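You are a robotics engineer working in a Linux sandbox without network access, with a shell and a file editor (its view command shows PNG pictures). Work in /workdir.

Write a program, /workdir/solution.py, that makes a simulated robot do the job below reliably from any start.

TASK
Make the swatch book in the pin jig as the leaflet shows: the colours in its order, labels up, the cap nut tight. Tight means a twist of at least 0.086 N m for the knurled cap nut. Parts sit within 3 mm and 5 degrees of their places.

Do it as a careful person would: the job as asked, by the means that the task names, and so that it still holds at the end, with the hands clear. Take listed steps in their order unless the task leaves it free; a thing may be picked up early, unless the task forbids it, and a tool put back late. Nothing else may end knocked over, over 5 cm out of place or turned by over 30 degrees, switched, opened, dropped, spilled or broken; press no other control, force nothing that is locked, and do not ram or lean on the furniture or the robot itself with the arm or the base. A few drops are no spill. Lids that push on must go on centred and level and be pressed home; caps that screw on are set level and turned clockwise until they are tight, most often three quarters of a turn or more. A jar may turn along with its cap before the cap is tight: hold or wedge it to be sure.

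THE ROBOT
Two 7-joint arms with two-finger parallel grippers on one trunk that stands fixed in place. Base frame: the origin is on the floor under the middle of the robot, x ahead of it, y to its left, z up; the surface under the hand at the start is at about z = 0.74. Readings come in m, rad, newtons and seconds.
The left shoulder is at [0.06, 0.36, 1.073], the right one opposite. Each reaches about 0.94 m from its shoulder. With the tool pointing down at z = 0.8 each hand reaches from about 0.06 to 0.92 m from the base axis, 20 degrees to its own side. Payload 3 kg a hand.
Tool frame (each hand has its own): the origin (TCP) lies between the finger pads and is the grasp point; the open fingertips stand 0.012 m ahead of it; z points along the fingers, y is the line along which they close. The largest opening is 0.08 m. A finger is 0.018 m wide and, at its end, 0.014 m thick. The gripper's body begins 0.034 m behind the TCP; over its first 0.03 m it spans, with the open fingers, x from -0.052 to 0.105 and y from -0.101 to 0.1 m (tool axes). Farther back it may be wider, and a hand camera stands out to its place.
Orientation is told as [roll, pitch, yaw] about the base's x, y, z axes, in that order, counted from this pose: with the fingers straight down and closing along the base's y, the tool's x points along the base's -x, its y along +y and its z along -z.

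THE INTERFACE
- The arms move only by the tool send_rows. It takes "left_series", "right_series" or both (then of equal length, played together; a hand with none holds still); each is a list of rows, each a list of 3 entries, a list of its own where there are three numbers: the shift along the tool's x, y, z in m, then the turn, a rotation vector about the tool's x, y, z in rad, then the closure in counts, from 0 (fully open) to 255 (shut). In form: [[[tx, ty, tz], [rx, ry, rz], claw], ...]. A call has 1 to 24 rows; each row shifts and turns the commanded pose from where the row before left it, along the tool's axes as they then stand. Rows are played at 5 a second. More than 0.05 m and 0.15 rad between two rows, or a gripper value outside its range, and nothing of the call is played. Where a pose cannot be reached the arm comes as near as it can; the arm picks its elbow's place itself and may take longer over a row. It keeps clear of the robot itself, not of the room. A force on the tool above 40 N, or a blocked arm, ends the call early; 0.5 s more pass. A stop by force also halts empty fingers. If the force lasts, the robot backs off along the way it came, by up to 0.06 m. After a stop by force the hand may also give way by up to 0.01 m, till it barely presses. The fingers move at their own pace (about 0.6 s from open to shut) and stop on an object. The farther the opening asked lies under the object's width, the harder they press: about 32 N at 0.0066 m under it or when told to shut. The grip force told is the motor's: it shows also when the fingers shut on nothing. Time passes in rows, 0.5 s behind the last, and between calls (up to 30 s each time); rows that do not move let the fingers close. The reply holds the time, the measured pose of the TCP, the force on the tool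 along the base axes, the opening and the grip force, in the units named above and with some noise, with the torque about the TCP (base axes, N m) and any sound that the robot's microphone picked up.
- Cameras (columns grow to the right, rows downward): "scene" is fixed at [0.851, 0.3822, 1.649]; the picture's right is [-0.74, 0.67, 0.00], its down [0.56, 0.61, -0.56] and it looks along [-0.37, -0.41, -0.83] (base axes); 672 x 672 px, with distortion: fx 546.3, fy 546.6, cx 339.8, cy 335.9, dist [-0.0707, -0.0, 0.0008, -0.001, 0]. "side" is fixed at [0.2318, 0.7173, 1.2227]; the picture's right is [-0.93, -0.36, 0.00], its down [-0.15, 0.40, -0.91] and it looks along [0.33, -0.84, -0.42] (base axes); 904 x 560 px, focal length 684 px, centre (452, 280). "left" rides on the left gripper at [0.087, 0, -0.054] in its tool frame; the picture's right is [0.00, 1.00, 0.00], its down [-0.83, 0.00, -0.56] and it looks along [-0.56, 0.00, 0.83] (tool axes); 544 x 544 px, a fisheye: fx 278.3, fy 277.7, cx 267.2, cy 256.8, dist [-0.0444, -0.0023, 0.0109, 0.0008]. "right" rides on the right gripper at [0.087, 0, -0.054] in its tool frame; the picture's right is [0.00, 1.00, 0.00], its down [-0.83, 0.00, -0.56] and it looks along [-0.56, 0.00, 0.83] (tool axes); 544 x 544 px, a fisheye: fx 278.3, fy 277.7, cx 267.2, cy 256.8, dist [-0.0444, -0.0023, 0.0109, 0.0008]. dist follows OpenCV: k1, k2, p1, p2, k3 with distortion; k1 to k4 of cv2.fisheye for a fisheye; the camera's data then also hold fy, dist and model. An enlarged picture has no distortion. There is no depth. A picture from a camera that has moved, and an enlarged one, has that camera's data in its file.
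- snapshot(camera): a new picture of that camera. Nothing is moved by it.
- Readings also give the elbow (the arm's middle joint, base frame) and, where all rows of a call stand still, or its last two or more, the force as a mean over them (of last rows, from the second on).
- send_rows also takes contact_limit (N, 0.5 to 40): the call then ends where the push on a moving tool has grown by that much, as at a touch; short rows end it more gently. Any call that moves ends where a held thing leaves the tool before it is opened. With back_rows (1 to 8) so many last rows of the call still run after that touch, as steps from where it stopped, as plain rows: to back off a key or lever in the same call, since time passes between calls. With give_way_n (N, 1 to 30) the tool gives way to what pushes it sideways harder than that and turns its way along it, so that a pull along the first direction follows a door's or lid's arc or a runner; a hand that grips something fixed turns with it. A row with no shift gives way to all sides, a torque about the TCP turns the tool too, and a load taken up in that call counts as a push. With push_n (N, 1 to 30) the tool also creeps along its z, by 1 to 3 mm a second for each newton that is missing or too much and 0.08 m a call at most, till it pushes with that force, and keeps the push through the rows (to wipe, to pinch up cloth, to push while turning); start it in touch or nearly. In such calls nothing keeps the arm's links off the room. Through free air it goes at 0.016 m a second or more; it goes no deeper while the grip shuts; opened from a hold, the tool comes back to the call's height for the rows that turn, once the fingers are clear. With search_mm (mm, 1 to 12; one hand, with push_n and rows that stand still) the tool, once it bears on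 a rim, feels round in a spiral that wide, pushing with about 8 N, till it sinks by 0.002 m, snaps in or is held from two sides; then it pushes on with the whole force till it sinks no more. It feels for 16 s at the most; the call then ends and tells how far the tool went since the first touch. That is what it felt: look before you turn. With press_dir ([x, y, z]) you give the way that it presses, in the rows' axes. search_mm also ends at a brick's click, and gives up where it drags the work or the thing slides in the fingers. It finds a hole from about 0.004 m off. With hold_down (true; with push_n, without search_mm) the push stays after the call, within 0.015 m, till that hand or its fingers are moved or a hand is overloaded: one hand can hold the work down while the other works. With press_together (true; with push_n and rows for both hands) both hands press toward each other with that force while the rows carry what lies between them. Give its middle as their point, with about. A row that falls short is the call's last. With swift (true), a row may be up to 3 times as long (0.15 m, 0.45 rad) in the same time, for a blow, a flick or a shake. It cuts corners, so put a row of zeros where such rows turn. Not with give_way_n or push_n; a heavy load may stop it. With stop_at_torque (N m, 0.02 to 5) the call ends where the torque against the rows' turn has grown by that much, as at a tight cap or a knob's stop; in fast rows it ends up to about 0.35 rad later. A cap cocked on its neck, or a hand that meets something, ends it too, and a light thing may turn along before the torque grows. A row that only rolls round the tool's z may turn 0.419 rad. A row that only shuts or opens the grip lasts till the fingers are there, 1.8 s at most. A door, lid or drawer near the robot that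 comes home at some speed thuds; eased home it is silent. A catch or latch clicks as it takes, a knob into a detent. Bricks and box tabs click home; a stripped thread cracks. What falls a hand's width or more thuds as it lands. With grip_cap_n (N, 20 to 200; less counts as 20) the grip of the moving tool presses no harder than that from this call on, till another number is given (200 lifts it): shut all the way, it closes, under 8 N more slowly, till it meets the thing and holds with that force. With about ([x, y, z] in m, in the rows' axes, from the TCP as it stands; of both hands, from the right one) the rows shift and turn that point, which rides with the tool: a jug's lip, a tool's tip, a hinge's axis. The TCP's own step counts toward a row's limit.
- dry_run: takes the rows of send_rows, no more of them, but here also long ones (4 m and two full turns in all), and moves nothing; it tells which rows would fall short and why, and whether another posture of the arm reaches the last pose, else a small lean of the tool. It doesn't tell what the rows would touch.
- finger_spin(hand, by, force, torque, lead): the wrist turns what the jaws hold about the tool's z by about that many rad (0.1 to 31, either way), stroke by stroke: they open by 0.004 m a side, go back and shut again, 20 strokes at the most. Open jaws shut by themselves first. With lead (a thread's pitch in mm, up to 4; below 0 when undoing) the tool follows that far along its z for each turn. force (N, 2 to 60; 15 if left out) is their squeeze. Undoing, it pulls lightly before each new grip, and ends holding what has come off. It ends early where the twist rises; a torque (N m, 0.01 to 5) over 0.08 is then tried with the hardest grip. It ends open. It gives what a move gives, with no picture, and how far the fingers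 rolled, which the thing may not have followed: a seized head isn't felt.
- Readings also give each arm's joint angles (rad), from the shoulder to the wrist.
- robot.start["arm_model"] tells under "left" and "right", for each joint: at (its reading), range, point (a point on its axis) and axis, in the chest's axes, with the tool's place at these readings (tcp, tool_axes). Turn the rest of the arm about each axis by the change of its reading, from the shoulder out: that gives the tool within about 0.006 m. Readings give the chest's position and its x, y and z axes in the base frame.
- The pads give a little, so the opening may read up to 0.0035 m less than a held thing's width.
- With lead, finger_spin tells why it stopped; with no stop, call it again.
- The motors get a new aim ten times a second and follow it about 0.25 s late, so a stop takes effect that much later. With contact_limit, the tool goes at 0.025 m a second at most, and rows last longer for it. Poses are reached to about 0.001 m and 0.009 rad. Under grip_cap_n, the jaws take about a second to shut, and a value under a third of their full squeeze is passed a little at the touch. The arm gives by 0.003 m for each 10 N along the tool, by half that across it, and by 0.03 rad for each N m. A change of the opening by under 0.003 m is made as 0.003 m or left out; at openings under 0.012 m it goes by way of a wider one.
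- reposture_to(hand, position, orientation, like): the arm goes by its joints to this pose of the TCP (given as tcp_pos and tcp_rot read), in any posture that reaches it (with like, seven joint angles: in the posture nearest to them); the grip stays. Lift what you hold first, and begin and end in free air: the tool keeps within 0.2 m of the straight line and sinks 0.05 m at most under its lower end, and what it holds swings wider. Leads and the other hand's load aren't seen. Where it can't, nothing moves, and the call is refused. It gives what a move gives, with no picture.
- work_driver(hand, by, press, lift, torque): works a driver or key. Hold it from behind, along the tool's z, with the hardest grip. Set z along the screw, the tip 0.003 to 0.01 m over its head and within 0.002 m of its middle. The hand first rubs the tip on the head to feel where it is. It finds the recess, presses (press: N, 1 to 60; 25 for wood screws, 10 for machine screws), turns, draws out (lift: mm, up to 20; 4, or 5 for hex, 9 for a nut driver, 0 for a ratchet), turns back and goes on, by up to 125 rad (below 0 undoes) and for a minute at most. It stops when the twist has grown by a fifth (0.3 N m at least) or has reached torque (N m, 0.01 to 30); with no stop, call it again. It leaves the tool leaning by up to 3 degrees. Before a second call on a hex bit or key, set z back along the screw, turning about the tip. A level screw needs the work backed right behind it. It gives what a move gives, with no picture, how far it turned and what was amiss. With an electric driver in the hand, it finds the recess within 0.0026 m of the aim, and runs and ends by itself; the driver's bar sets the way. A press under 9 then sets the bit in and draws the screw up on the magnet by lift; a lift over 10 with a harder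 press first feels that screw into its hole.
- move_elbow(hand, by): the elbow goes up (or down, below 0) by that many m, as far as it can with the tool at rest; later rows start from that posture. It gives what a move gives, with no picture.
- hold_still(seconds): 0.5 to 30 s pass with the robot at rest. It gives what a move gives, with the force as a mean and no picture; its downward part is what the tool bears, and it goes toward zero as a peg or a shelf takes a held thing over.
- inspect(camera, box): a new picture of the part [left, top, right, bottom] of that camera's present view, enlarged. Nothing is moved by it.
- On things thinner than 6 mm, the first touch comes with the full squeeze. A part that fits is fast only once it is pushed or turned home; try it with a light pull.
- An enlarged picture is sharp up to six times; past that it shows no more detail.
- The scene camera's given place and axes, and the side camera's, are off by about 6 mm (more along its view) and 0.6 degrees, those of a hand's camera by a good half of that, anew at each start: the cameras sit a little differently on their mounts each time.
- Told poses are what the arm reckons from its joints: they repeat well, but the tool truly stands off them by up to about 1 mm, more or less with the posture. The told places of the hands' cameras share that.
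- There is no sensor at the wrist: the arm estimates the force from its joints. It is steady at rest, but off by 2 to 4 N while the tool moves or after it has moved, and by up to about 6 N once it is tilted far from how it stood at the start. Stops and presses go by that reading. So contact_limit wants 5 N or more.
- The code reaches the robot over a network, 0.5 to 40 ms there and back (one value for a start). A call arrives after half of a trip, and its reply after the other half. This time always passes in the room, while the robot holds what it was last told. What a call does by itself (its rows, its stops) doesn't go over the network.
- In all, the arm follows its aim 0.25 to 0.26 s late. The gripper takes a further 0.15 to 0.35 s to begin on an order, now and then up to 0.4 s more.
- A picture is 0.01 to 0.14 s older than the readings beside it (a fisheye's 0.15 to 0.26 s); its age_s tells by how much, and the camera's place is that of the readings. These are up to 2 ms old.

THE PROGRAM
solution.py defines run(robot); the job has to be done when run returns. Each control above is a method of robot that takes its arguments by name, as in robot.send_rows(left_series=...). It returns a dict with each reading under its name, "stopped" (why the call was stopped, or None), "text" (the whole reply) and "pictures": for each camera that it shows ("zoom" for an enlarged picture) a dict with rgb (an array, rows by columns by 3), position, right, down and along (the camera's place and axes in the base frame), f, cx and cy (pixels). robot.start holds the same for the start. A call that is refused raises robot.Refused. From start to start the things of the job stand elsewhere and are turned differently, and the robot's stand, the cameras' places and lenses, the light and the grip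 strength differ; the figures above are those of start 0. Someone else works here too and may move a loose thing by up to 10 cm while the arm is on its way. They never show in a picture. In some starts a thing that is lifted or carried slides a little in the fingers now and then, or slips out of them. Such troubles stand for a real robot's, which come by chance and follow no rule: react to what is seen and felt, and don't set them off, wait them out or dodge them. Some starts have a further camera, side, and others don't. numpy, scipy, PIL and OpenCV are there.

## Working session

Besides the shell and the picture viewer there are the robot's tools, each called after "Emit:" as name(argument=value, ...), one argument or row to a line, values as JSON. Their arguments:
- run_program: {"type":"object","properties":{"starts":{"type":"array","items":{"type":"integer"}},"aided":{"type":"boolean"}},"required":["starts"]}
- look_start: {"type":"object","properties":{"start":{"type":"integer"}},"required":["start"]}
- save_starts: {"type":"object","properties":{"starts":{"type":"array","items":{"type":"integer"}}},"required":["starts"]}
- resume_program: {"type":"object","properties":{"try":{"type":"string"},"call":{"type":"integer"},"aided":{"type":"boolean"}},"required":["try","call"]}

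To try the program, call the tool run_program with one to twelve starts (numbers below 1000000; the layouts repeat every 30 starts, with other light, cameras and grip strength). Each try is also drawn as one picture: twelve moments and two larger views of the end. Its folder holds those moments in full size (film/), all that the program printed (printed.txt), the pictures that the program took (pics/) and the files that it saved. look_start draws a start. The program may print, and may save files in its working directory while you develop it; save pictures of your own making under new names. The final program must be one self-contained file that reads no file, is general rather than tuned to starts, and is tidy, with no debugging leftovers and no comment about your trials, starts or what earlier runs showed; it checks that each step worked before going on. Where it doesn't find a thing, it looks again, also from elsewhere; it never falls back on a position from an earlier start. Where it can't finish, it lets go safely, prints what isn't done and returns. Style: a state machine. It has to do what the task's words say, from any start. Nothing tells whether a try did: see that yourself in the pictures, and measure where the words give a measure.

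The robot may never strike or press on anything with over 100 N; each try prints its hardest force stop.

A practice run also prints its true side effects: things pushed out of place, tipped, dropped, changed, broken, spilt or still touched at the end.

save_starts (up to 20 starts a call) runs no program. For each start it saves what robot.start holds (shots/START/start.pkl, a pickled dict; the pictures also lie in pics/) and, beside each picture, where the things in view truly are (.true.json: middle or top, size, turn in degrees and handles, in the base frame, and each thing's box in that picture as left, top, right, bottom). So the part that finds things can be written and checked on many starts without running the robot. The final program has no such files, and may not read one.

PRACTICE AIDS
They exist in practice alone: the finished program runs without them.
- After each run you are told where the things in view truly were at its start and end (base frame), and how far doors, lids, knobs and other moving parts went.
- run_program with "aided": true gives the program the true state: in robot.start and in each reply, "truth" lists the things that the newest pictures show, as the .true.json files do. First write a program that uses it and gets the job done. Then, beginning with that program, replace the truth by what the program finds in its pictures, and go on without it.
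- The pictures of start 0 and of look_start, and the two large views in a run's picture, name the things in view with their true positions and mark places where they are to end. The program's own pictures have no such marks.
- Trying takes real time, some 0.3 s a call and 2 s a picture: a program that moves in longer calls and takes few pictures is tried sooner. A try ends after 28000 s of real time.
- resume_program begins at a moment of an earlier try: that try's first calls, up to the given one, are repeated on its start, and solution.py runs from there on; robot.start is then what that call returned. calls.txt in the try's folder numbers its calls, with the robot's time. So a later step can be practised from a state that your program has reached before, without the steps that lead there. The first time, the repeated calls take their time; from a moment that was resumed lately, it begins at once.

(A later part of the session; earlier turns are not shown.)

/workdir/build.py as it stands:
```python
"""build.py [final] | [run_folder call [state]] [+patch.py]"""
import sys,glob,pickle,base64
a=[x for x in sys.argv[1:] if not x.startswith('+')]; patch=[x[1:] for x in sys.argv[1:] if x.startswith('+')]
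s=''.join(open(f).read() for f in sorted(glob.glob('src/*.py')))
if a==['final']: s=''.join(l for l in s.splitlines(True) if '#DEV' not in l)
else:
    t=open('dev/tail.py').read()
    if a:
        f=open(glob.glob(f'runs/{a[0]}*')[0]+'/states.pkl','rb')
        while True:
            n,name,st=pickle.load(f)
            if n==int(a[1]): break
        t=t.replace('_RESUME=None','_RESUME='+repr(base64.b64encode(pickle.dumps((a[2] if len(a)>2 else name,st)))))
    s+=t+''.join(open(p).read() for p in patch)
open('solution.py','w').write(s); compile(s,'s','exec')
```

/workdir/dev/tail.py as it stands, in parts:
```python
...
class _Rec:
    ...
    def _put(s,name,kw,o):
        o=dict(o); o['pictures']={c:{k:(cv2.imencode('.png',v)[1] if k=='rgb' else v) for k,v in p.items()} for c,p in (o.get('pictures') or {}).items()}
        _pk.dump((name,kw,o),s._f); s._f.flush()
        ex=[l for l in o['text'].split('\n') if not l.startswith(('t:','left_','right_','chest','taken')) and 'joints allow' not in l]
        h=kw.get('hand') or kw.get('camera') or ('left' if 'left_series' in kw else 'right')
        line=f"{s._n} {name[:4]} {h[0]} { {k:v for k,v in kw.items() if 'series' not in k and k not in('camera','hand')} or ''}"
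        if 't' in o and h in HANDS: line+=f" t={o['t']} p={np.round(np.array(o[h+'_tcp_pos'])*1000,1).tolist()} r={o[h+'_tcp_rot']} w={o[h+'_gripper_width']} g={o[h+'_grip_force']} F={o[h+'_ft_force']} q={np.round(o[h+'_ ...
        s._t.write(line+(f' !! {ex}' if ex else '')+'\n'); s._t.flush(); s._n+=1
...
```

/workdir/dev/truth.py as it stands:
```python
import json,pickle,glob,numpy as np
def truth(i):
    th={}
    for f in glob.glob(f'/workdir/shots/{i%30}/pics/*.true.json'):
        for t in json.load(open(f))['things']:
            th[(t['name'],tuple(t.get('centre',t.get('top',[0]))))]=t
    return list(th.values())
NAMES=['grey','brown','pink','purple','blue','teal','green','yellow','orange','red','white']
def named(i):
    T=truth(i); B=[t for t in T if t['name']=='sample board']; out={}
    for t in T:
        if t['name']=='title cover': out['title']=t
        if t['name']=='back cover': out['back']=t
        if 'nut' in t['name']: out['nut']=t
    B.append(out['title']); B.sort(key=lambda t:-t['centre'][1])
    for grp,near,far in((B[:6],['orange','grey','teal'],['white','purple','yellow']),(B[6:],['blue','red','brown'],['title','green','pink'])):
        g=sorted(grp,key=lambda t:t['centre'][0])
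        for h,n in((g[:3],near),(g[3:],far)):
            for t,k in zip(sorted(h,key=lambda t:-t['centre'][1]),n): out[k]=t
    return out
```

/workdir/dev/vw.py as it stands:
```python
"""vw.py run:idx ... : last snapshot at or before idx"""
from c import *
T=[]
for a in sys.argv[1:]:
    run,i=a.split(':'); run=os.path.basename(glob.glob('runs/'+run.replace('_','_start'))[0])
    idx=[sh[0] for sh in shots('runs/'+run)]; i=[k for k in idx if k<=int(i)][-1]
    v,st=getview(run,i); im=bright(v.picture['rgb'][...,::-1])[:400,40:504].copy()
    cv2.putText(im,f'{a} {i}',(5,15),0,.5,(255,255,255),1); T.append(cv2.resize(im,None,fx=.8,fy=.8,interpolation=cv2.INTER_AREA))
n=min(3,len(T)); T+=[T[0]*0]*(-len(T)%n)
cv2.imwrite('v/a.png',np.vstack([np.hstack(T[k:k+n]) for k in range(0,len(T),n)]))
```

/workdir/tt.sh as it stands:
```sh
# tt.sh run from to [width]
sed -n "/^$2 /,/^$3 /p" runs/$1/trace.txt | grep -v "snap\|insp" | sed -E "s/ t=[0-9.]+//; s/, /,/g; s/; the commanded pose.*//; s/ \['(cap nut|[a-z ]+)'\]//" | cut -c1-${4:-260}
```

```bash
cd /workdir && grep -n "!!" runs/044_start137/trace.txt | grep -v "insp\|move \|as much as was" | sed -E "s/ t=[0-9.]+//; s/, /,/g" | cut -c1-420; python dev/ev.py 044 | sed -E 's/[0-9]+:held [a-z]+ \[-?(9|10|8)\.[0-9],-?0\.[0-9],-[2-5]\.[0-9]\] [^|]*\|? ?//g'
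```

```text
480:291 send l {'push_n': 7,'press_dir': [0.0004996061258458337,-0.0007502618701958434,0.9999995937503408]} p=[559.6,220.6,768.9] r=[0.0,0.0,1.476] w=0.0499 g=0.0 F=[0.0,-0.1,1.4] q=[0.3,0.5,-0.0,2.3,0.0,0.3,1.7] !! ['stops so far: 1,the hardest at 40 N','stopped in row 3 (left hand): the force on the tool passed its limit at 40 N (the readings are from after the stop); the commanded pose is now the measured one']
481:292 send l  p=[559.0,220.6,799.5] r=[0.0,0.0,1.476] w=0.0499 g=0.2 F=[0.2,0.8,-0.5] q=[0.3,0.4,-0.0,2.3,0.0,0.4,1.7] !! ['stops so far: 1,the hardest at 40 N']
484:293 send l  p=[565.8,199.6,830.8] r=[0.002,-0.002,-0.094] w=0.0658 g=0.0 F=[1.1,-0.5,-1.4] q=[0.1,0.4,0.2,2.3,-0.2,0.5,0.3] !! ['stops so far: 1,the hardest at 40 N']
489:295 send l  p=[577.6,218.8,831.4] r=[0.002,-0.003,-0.094] w=0.0658 g=0.1 F=[1.6,-0.6,-0.9] q=[0.1,0.4,0.2,2.3,-0.2,0.5,0.3] !! ['stops so far: 1,the hardest at 40 N']
496:298 send l  p=[577.7,218.3,783.7] r=[0.002,0.0,-0.096] w=0.0658 g=0.0 F=[0.8,-1.1,-1.0] q=[0.1,0.5,0.2,2.2,-0.2,0.4,0.3] !! ['stops so far: 1,the hardest at 40 N']
497:299 send l {'contact_limit': 7} p=[577.4,218.5,760.8] r=[0.002,0.0,-0.096] w=0.0658 g=0.1 F=[0.6,-0.8,-0.4] q=[0.1,0.6,0.1,2.2,-0.2,0.4,0.3] !! ['stops so far: 1,the hardest at 40 N']
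498:300 send l {'grip_cap_n': 20} p=[577.3,218.6,760.8] r=[0.002,0.0,-0.096] w=0.0512 g=18.4 F=[0.6,-0.7,-0.3] q=[0.1,0.6,0.1,2.2,-0.2,0.4,0.3] !! ['stops so far: 1,the hardest at 40 N']
499:301 send l  p=[577.8,219.0,781.3] r=[0.002,0.0,-0.094] w=0.0512 g=18.5 F=[0.6,-1.0,-0.8] q=[0.1,0.5,0.2,2.2,-0.2,0.4,0.3] !! ['stops so far: 1,the hardest at 40 N']
502:302 send l  p=[546.6,-71.0,815.5] r=[0.002,0.002,0.004] w=0.0512 g=18.0 F=[0.7,-0.6,-0.8] q=[0.5,0.7,0.2,1.8,-0.2,0.7,0.9] !! ['stops so far: 1,the hardest at 40 N']
506:304 send l  p=[546.7,-70.6,806.2] r=[-0.005,-0.002,0.003] w=0.0512 g=18.4 F=[0.0,0.7,-0.4] q=[0.5,0.7,0.2,1.8,-0.2,0.7,0.9] !! ['stops so far: 1,the hardest at 40 N']
507:305 send l {'contact_limit': 8} p=[547.1,-70.6,797.0] r=[-0.005,-0.002,0.005] w=0.0512 g=19.0 F=[-0.6,0.7,-0.6] q=[0.5,0.7,0.2,1.8,-0.2,0.6,0.9] !! ['stops so far: 1,the hardest at 40 N']
512:309 send l  p=[547.4,-70.5,796.7] r=[0.004,-0.003,0.007] w=0.066 g=0.1 F=[-0.5,0.8,-0.8] q=[0.5,0.7,0.2,1.8,-0.2,0.7,0.9] !! ['stops so far: 1,the hardest at 40 N']
513:310 send l  p=[546.9,-70.7,816.8] r=[0.004,-0.003,0.007] w=0.066 g=0.1 F=[1.0,1.4,-0.7] q=[0.5,0.7,0.2,1.8,-0.2,0.7,0.9] !! ['stops so far: 1,the hardest at 40 N']
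515:311 send l  p=[546.9,-70.8,842.5] r=[-0.003,0.0,0.007] w=0.066 g=0.0 F=[2.1,-0.2,0.9] q=[0.5,0.6,0.2,1.8,-0.2,0.7,0.9] !! ['stops so far: 1,the hardest at 40 N']
522:313 send l  p=[447.2,239.4,1007.8] r=[-0.003,-0.003,0.003] w=0.066 g=0.0 F=[0.1,-0.1,-1.8] q=[0.2,-0.4,0.1,2.6,0.0,0.9,0.3] !! ['stops so far: 1,the hardest at 40 N']
523:314 send r  p=[579.2,-224.0,832.0] r=[-0.038,-0.042,-0.127] w=0.0663 g=0.1 F=[-1.0,0.9,-0.8] q=[0.3,0.4,-0.1,2.3,-0.1,0.5,0.5] !! ['stops so far: 1,the hardest at 40 N']
530:317 send r  p=[572.0,-222.5,783.3] r=[-0.002,-0.002,-0.105] w=0.0663 g=0.1 F=[-0.4,1.3,-0.3] q=[0.3,0.5,-0.0,2.3,0.0,0.4,0.4] !! ['stops so far: 1,the hardest at 40 N']
531:318 send r {'contact_limit': 7} p=[571.6,-222.5,762.4] r=[-0.002,-0.002,-0.105] w=0.0663 g=0.1 F=[-1.1,1.4,0.1] q=[0.3,0.5,-0.0,2.3,0.0,0.3,0.4] !! ['stops so far: 1,the hardest at 40 N']
532:319 send r {'grip_cap_n': 20} p=[571.7,-222.5,762.0] r=[-0.002,-0.002,-0.105] w=0.0512 g=19.7 F=[-0.9,0.7,-1.2] q=[0.3,0.5,-0.0,2.3,0.0,0.3,0.4] !! ['stops so far: 1,the hardest at 40 N']
533:320 send r  p=[571.7,-222.3,782.7] r=[-0.002,-0.003,-0.105] w=0.0512 g=19.3 F=[-0.9,1.3,-0.7] q=[0.3,0.5,-0.0,2.3,0.0,0.4,0.4] !! ['stops so far: 1,the hardest at 40 N']
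536:321 send r  p=[538.2,-71.3,817.6] r=[-0.002,0.002,-0.007] w=0.0512 g=18.5 F=[0.1,1.0,-0.4] q=[0.5,0.5,0.0,2.2,-0.0,0.5,0.6] !! ['stops so far: 1,the hardest at 40 N']
540:323 send r  p=[537.6,-71.8,808.3] r=[0.002,-0.005,-0.007] w=0.0512 g=19.4 F=[-0.3,-0.1,-0.1] q=[0.5,0.5,0.0,2.2,-0.0,0.5,0.6] !! ['stops so far: 1,the hardest at 40 N']
541:324 send r {'contact_limit': 8} p=[537.9,-71.9,798.8] r=[0.002,-0.005,-0.007] w=0.0512 g=19.3 F=[-1.0,0.8,0.8] q=[0.5,0.5,0.0,2.2,-0.0,0.5,0.6] !! ['stops so far: 1,the hardest at 40 N']
544:326 send r  p=[537.9,-71.9,798.8] r=[0.002,-0.005,-0.007] w=0.066 g=0.1 F=[-0.8,0.6,0.9] q=[0.5,0.5,0.0,2.2,-0.0,0.5,0.6] !! ['stops so far: 1,the hardest at 40 N']
545:327 send r  p=[537.7,-71.9,819.3] r=[0.002,-0.007,-0.007] w=0.066 g=0.1 F=[-0.7,0.5,0.1] q=[0.5,0.4,0.0,2.2,-0.0,0.5,0.6] !! ['stops so far: 1,the hardest at 40 N']
547:328 send r  p=[547.2,-71.0,843.2] r=[0.0,-0.004,-0.007] w=0.066 g=0.0 F=[-0.7,1.2,-1.7] q=[0.5,0.4,0.0,2.2,-0.0,0.6,0.6] !! ['stops so far: 1,the hardest at 40 N']
553:330 send r  p=[478.7,-341.3,968.5] r=[0.0,0.004,-0.002] w=0.066 g=0.1 F=[0.0,1.8,0.3] q=[0.2,-0.2,-0.1,2.6,-0.0,0.8,0.1] !! ['stops so far: 1,the hardest at 40 N']
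560:333 send r  p=[415.0,-485.3,825.9] r=[0.0,-0.298,-1.572] w=0.032 g=0.1 F=[-0.1,1.6,-2.0] q=[-1.8,-0.6,1.9,2.8,1.0,0.3,0.7] !! ['stops so far: 1,the hardest at 40 N']
570:338 send r  p=[415.6,-484.5,777.2] r=[0.0,-0.3,-1.565] w=0.032 g=0.0 F=[-0.6,0.8,-0.3] q=[-2.5,-0.4,2.3,2.8,-0.3,0.0,1.7] !! ['stops so far: 1,the hardest at 40 N']
571:339 send r {'contact_limit': 7} p=[415.1,-484.3,755.9] r=[0.0,-0.3,-1.564] w=0.032 g=0.1 F=[-1.9,0.5,-1.2] q=[-2.6,-0.5,2.4,2.8,-0.2,-0.0,1.7] !! ['stops so far: 1,the hardest at 40 N']
572:340 send r {'grip_cap_n': 200} p=[415.1,-484.4,755.8] r=[0.0,-0.3,-1.571] w=0.0169 g=31.9 F=[-1.4,1.0,-0.5] q=[-2.6,-0.5,2.4,2.8,-0.2,-0.0,1.7] !! ['stops so far: 1,the hardest at 40 N']
573:341 send r  p=[415.0,-484.4,775.6] r=[0.0,-0.3,-1.571] w=0.0169 g=32.1 F=[-0.9,0.8,-1.6] q=[-2.5,-0.4,2.3,2.8,-0.3,0.0,1.7] !! ['stops so far: 1,the hardest at 40 N']
576:342 send r  p=[572.8,-70.2,827.2] r=[-0.003,-0.299,-0.002] w=0.0169 g=32.0 F=[0.8,1.5,-1.9] q=[-2.2,-0.5,2.7,2.2,0.1,0.2,0.6] !! ['stops so far: 1,the hardest at 40 N']
580:345 send r  p=[572.2,-71.5,814.9] r=[-0.003,-0.299,-0.002] w=0.0169 g=31.9 F=[0.6,1.8,-2.2] q=[-2.2,-0.5,2.8,2.2,0.1,0.2,0.5] !! ['stops so far: 1,the hardest at 40 N']
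581:346 send r {'search_mm': 4,'push_n': 6,'press_dir': [0.2952820900345752,0.000716905616794553,0.9554098457474407]} p=[574.5,-69.2,811.6] r=[-0.007,-0.297,0.003] w=0.0166 g=31.9 F=[0.3,0.3,-1.0] q=[-2.2,-0.6,2.8,2.2,0.1,0.2,0.5] !! ['the right tool went since the first touch: [0.0021,0.0019,-0.0012]','stops so far: 1,the hardest at 40 N','stopped in row 10 (right hand): it sank and bears again,or is held from two s
582:347 send r  p=[574.4,-69.1,811.5] r=[-0.007,-0.297,0.005] w=0.0317 g=0.1 F=[0.1,1.3,-1.5] q=[-2.2,-0.6,2.8,2.2,0.1,0.2,0.5] !! ['stops so far: 1,the hardest at 40 N']
583:348 send r  p=[574.3,-68.8,831.0] r=[-0.007,-0.297,0.005] w=0.0317 g=0.1 F=[-0.5,2.3,-1.1] q=[-2.2,-0.5,2.7,2.2,0.1,0.2,0.5] !! ['stops so far: 1,the hardest at 40 N']
586:350 send r  p=[547.1,-70.5,843.0] r=[0.002,0.002,-0.002] w=0.0317 g=0.2 F=[-0.8,0.5,0.0] q=[-2.1,-0.5,2.6,2.1,0.4,0.6,0.2] !! ['stops so far: 1,the hardest at 40 N']
592:354 send r  p=[577.5,-69.2,834.8] r=[-0.003,0.0,1.19] w=0.0317 g=0.1 F=[0.5,1.9,-1.2] q=[-2.0,-0.6,2.5,2.0,0.6,0.7,-1.1] !! ['stops so far: 1,the hardest at 40 N']
593:355 send r  p=[577.7,-69.1,810.0] r=[-0.003,0.0,1.19] w=0.0317 g=0.1 F=[-0.5,0.9,-0.7] q=[-2.0,-0.7,2.5,2.0,0.6,0.7,-1.1] !! ['stops so far: 1,the hardest at 40 N']
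594:356 fing r {'by': 15.0,'force': 15,'torque': 0.07,'lead': 1.0} p=[576.8,-69.8,807.0] r=[-0.007,0.007,0.171] w=0.0281 g=0.2 F=[-0.5,0.6,-0.2] q=[-1.6,-1.0,2.1,2.0,1.1,1.0,-0.3] !! ['stops so far: 1,the hardest at 40 N','fingers rolled: 13.614','strokes: 10']
596:358 send r  p=[547.9,-69.6,842.5] r=[-0.002,-0.002,-0.003] w=0.0281 g=0.0 F=[0.1,0.9,0.2] q=[-1.9,-0.5,2.5,2.1,0.5,0.6,0.2] !! ['stops so far: 1,the hardest at 40 N']
602:362 send r  p=[577.7,-69.3,832.6] r=[0.002,0.001,1.198] w=0.0281 g=0.1 F=[-0.1,1.2,-0.7] q=[-2.0,-0.6,2.5,2.0,0.6,0.7,-1.1] !! ['stops so far: 1,the hardest at 40 N']
603:363 send r  p=[577.3,-68.8,807.3] r=[0.002,0.003,1.196] w=0.0281 g=0.0 F=[-0.4,1.0,1.3] q=[-2.0,-0.7,2.5,2.0,0.6,0.7,-1.1] !! ['stops so far: 1,the hardest at 40 N']
604:364 send r  p=[577.3,-68.8,807.5] r=[0.002,0.003,1.198] w=0.0281 g=0.2 F=[-0.6,1.1,1.3] q=[-2.0,-0.7,2.5,2.0,0.6,0.7,-1.1] !! ['stops so far: 1,the hardest at 40 N']
605:365 send r  p=[577.5,-69.1,808.0] r=[0.002,0.003,1.198] w=0.0281 g=0.1 F=[-1.1,1.1,0.0] q=[-2.0,-0.7,2.5,2.0,0.6,0.7,-1.1] !! ['stops so far: 1,the hardest at 40 N']
606:366 fing r {'by': 15.0,'force': 15,'torque': 0.07,'lead': 1.0} p=[576.5,-69.6,805.7] r=[0.007,0.002,-1.241] w=0.0281 g=0.1 F=[-0.4,0.4,-0.5] q=[-1.6,-1.1,2.0,2.0,1.2,1.0,1.0] !! ['stops so far: 1,the hardest at 40 N','fingers rolled: 14.992','strokes: 6']
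608:368 send r  p=[547.9,-70.4,842.9] r=[0.003,0.002,-0.003] w=0.0281 g=0.1 F=[-0.6,0.5,-0.6] q=[-2.0,-0.5,2.5,2.1,0.5,0.6,0.2] !! ['stops so far: 1,the hardest at 40 N']
614:372 send r  p=[577.8,-68.4,830.3] r=[0.002,0.005,1.195] w=0.0281 g=0.0 F=[-0.8,1.3,1.1] q=[-2.0,-0.6,2.5,2.0,0.6,0.7,-1.1] !! ['stops so far: 1,the hardest at 40 N']
615:373 send r  p=[577.1,-68.7,805.3] r=[0.002,0.005,1.195] w=0.0281 g=0.0 F=[-0.2,0.4,0.7] q=[-2.0,-0.7,2.5,2.0,0.6,0.7,-1.1] !! ['stops so far: 1,the hardest at 40 N']
616:374 fing r {'by': 15.0,'force': 15,'torque': 0.07,'lead': 1.0} p=[577.3,-69.5,802.7] r=[0.0,0.0,-0.251] w=0.0281 g=0.0 F=[0.1,0.5,-0.7] q=[-1.6,-1.0,2.1,2.0,1.1,0.9,0.1] !! ['stops so far: 1,the hardest at 40 N','fingers rolled: 8.151','strokes: 5','stopped: the twist at the wrist rose to the torque asked for']
619:376 send r  p=[547.9,-70.5,843.2] r=[0.002,-0.005,-0.007] w=0.0281 g=0.2 F=[-0.4,0.9,0.2] q=[-1.9,-0.5,2.5,2.1,0.5,0.6,0.2] !! ['stops so far: 1,the hardest at 40 N']
625:380 send r  p=[578.0,-68.9,829.3] r=[0.003,-0.002,1.199] w=0.0281 g=0.0 F=[0.0,0.4,-1.4] q=[-2.0,-0.6,2.5,2.0,0.6,0.7,-1.1] !! ['stops so far: 1,the hardest at 40 N']
626:381 send r  p=[577.8,-68.6,803.9] r=[0.005,0.0,1.197] w=0.0281 g=0.1 F=[-0.5,0.8,0.5] q=[-2.0,-0.7,2.5,2.0,0.6,0.7,-1.1] !! ['stops so far: 1,the hardest at 40 N']
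627:382 send r  p=[577.8,-68.6,804.0] r=[0.005,-0.002,1.197] w=0.0281 g=0.1 F=[-0.5,0.7,0.5] q=[-2.0,-0.7,2.5,2.0,0.6,0.7,-1.1] !! ['stops so far: 1,the hardest at 40 N']
628:383 send r  p=[578.2,-69.6,804.8] r=[0.005,0.0,1.197] w=0.0281 g=0.0 F=[-1.3,0.5,-0.2] q=[-2.0,-0.7,2.5,2.0,0.6,0.7,-1.1] !! ['stops so far: 1,the hardest at 40 N']
629:384 send r  p=[577.7,-68.5,804.6] r=[0.005,0.0,1.197] w=0.0281 g=0.1 F=[-0.5,0.0,-0.3] q=[-2.0,-0.7,2.5,2.0,0.6,0.7,-1.1] !! ['stops so far: 1,the hardest at 40 N']
630:385 send r  p=[577.7,-68.5,804.6] r=[0.005,0.0,1.197] w=0.0281 g=0.0 F=[-0.5,-0.1,-0.2] q=[-2.0,-0.7,2.5,2.0,0.6,0.7,-1.1] !! ['stops so far: 1,the hardest at 40 N']
631:386 send r  p=[578.0,-69.3,803.6] r=[0.005,-0.002,1.197] w=0.0281 g=0.0 F=[-0.6,1.1,0.2] q=[-2.0,-0.7,2.5,2.0,0.6,0.7,-1.1] !! ['stops so far: 1,the hardest at 40 N']
632:387 send r  p=[579.0,-69.1,804.7] r=[0.005,0.0,1.197] w=0.0281 g=0.0 F=[-0.2,1.3,0.4] q=[-2.0,-0.7,2.5,2.0,0.6,0.7,-1.1] !! ['stops so far: 1,the hardest at 40 N']
633:388 fing r {'by': 2.5,'force': 15,'torque': 0.15,'lead': 0.0} p=[577.8,-70.3,804.3] r=[0.009,0.0,0.796] w=0.0281 g=0.1 F=[-1.2,1.4,-0.1] q=[-1.9,-0.7,2.4,2.0,0.8,0.7,-0.8] !! ['stops so far: 1,the hardest at 40 N','fingers rolled: 0.855','strokes: 2','stopped: the twist at the wrist rose to the torque asked for']
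636:390 send r  p=[547.7,-69.7,843.3] r=[0.002,0.0,-0.005] w=0.0281 g=0.1 F=[-0.6,0.5,-0.2] q=[-1.8,-0.6,2.3,2.1,0.7,0.7,0.1] !! ['stops so far: 1,the hardest at 40 N']
643:394 send r  p=[446.6,-379.6,1006.8] r=[0.005,0.0,-0.004] w=0.0281 g=0.0 F=[-0.6,1.2,-0.5] q=[-2.3,0.6,2.2,2.6,-0.6,1.0,0.4] !! ['stops so far: 1,the hardest at 40 N']
127 
129 
130 
132 287:MOVED white [  0. -21.] | 
133 30:odd back z760.2 [-5.1,0.8,-0.4] s0.88 | 68:odd brown z757.1 [3.7,-0.5,2.2] s0.92 | 75:held brown [-20.2,0.5,-5.6] [-3.6,0.5,-0.4] s0.98 | 
134 59:SLIP [522.3,83.1,820.7] | 59:SB grey/align:it slipped out of the fingers | 72:held grey [-10.7,0.2,-7.1] [-0.6,-2.8,-0.5] s0.95 | 75:SB grey/lower:it caught on the post or a pin | 107:SLIP [474.7,-365.3,820.5] | 107:SB brown/align:it slipped out of the fingers | 223:SLIP [500.0,45.9,780.9] | 223:SB teal/pick:it slipped out of the fingers | 
135 
136 
137 78:odd brown z757.5 [2.9,-0.7,-5.4] s0.95 | 
139 
141 74:SLIP [549.2,-352.5,783.9] | 74:SB brown/align:it slipped out of the fingers | 244:odd orange z757.5 [-0.9,-9.1,-9.8] s0.98 | 246:odd orange z757.1 [-0.4,-8.8,-9.8] s1.00
142 69:odd brown z757.2 [-2.6,0.2,-3.7] s0.97 | 
```

```bash
cd /workdir && sed -i "s/'chest','taken'))/'chest','taken','stops so far'))/" dev/tail.py; sh tt.sh 044_start137 282 294 215 | sed -E "s/'press_dir[^}]*//; s/ !! .'stops so.*//"; python dev/vw.py 044_137:294 044_137:285; grep -h "push_n': 7" runs/037*/trace.txt runs/044*/trace.txt | sed -E 's/.*F=\[([^]]*)\].*/\1/' | awk 'NR%2==0' | tr '\n' ' '
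```

```text
  # fit_outline jig d=[0.4,-0.2,0.2] rpy[-0.0,-0.0,-0.1] s=0.77
  # check [-0.1,0.5,1.3] rpy[-0.3,1.0,-0.3] 0.92
  # == next_part
  # == approach
  # plan [27.1,296.8,8.4] rpy[0.0,0.0,-4.8] left [0.0,0.0,15.0] rpy[0.0,0.0,90.0] 1.0 [-0.002 -0.024 -0.   ]
283 send r  p=[448.6,-381.2,1007.6] r=[0.003,0.0,-0.005] w=0.0663 g=0.0 F=[-0.8,2.3,-1.7] q=[0.2,-0.4,-0.2,2.7,-0.1,0.9,0.0]
284 move l {'by': 0.3} p=[447.8,239.5,1007.4] r=[0.002,0.0,0.001] w=0.066 g=0.0 F=[0.9,-0.2,-1.1] q=[0.3,-0.3,-0.0,2.6,-0.0,0.9,0.3] !! ['left hand out of reach,approached as far as the arm can: row 1']
285 send l  p=[557.1,225.7,841.4] r=[0.003,-0.002,1.476] w=0.0499 g=0.1 F=[1.3,2.5,-0.8] q=[0.3,0.3,-0.0,2.3,0.0,0.5,1.7]
  # find_boards white [559.0,224.4,757.0] rpy[-0.5,-0.0,-5.5] s=1.00 c=[0.549 0.002 0.036] rel=0.49 ev=[ 0.    0.    2.12 -0.21]
  # plan [33.6,294.8,8.4] rpy[0.0,0.0,-5.9] left [-0.0,0.0,15.0] rpy[0.0,0.0,90.0] 1.1 [-0.002 -0.024  0.   ]
  # shows_label 0.269
  # == shove
288 send l  p=[558.9,224.8,793.8] r=[0.003,-0.002,1.476] w=0.0499 g=0.0 F=[0.3,-0.8,0.5] q=[0.3,0.4,-0.0,2.3,0.0,0.4,1.7]
289 send l {'contact_limit': 7} p=[559.7,224.5,771.5] r=[0.003,-0.002,1.476] w=0.0499 g=0.1 F=[2.1,-0.4,-0.2] q=[0.3,0.5,-0.0,2.3,0.0,0.3,1.7]
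290 send l {'push_n': 7,} p=[559.8,224.4,768.8] r=[-0.002,-0.002,1.476] w=0.0497 g=0.0 F=[0.7,0.6,6.4] q=[0.3,0.5,-0.0,2.3,0.0,0.3,1.7]
291 send l {'push_n': 7,} p=[559.6,220.6,768.9] r=[0.0,0.0,1.476] w=0.0499 g=0.0 F=[0.0,-0.1,1.4] q=[0.3,0.5,-0.0,2.3,0.0,0.3,1.7] !! ['s
292 send l  p=[559.0,220.6,799.5] r=[0.0,0.0,1.476] w=0.0499 g=0.2 F=[0.2,0.8,-0.5] q=[0.3,0.4,-0.0,2.3,0.0,0.4,1.7]
  # == approach
  # plan [31.1,270.9,8.4] rpy[0.0,0.0,-5.9] left [9.5,0.0,5.0] rpy[0.0,0.0,0.0] 0.1 None
293 send l  p=[565.8,199.6,830.8] r=[0.002,-0.002,-0.094] w=0.0658 g=0.0 F=[1.1,-0.5,-1.4] q=[0.1,0.4,0.2,2.3,-0.2,0.5,0.3]
1.0,2.7,6.1 0.5,4.2,7.6 0.7,3.1,7.2 0.8,1.6,6.5 -0.7,2.0,8.5 0.0,3.9,7.6 2.1,5.1,5.8 0.0,3.4,7.1 -1.1,5.0,7.9 -1.9,3.7,6.2 -1.8,4.0,7.0 0.9,3.0,7.0 -2.4,3.5,8.6 0.2,2.0,7.0 -0.3,2.2,6.6 -3.5,-1.8,7.8 -0.8,4.3,7.2 1.2,5.4,9.3 0.6,1.6,5.4 0.4,3.3,5.2 0.4,4.0,7.8 2.1,-0.1,4.9 0.1,2.4,5.8 -1.2,3.6,6.7 -0.7,3.2,6.9 -1.0,2.3,7.4 -1.1,6.3,5.9 0.5,6.4,6.9 1.2,2.9,6.3 1.2,4.0,6.7 2.2,3.8,6.5 0.6,4.3,7.5 -0.5,2.1,7.9 0.0,-0.1,1.4 -1.1,2.3,7.7 -0.9,0.6,6.6 -2.0,0.9,6.1 -2.8,0.1,6.6 1.0,4.4,6.2 
```

```bash
cd /workdir && python build.py
```

```text
(no output)
```

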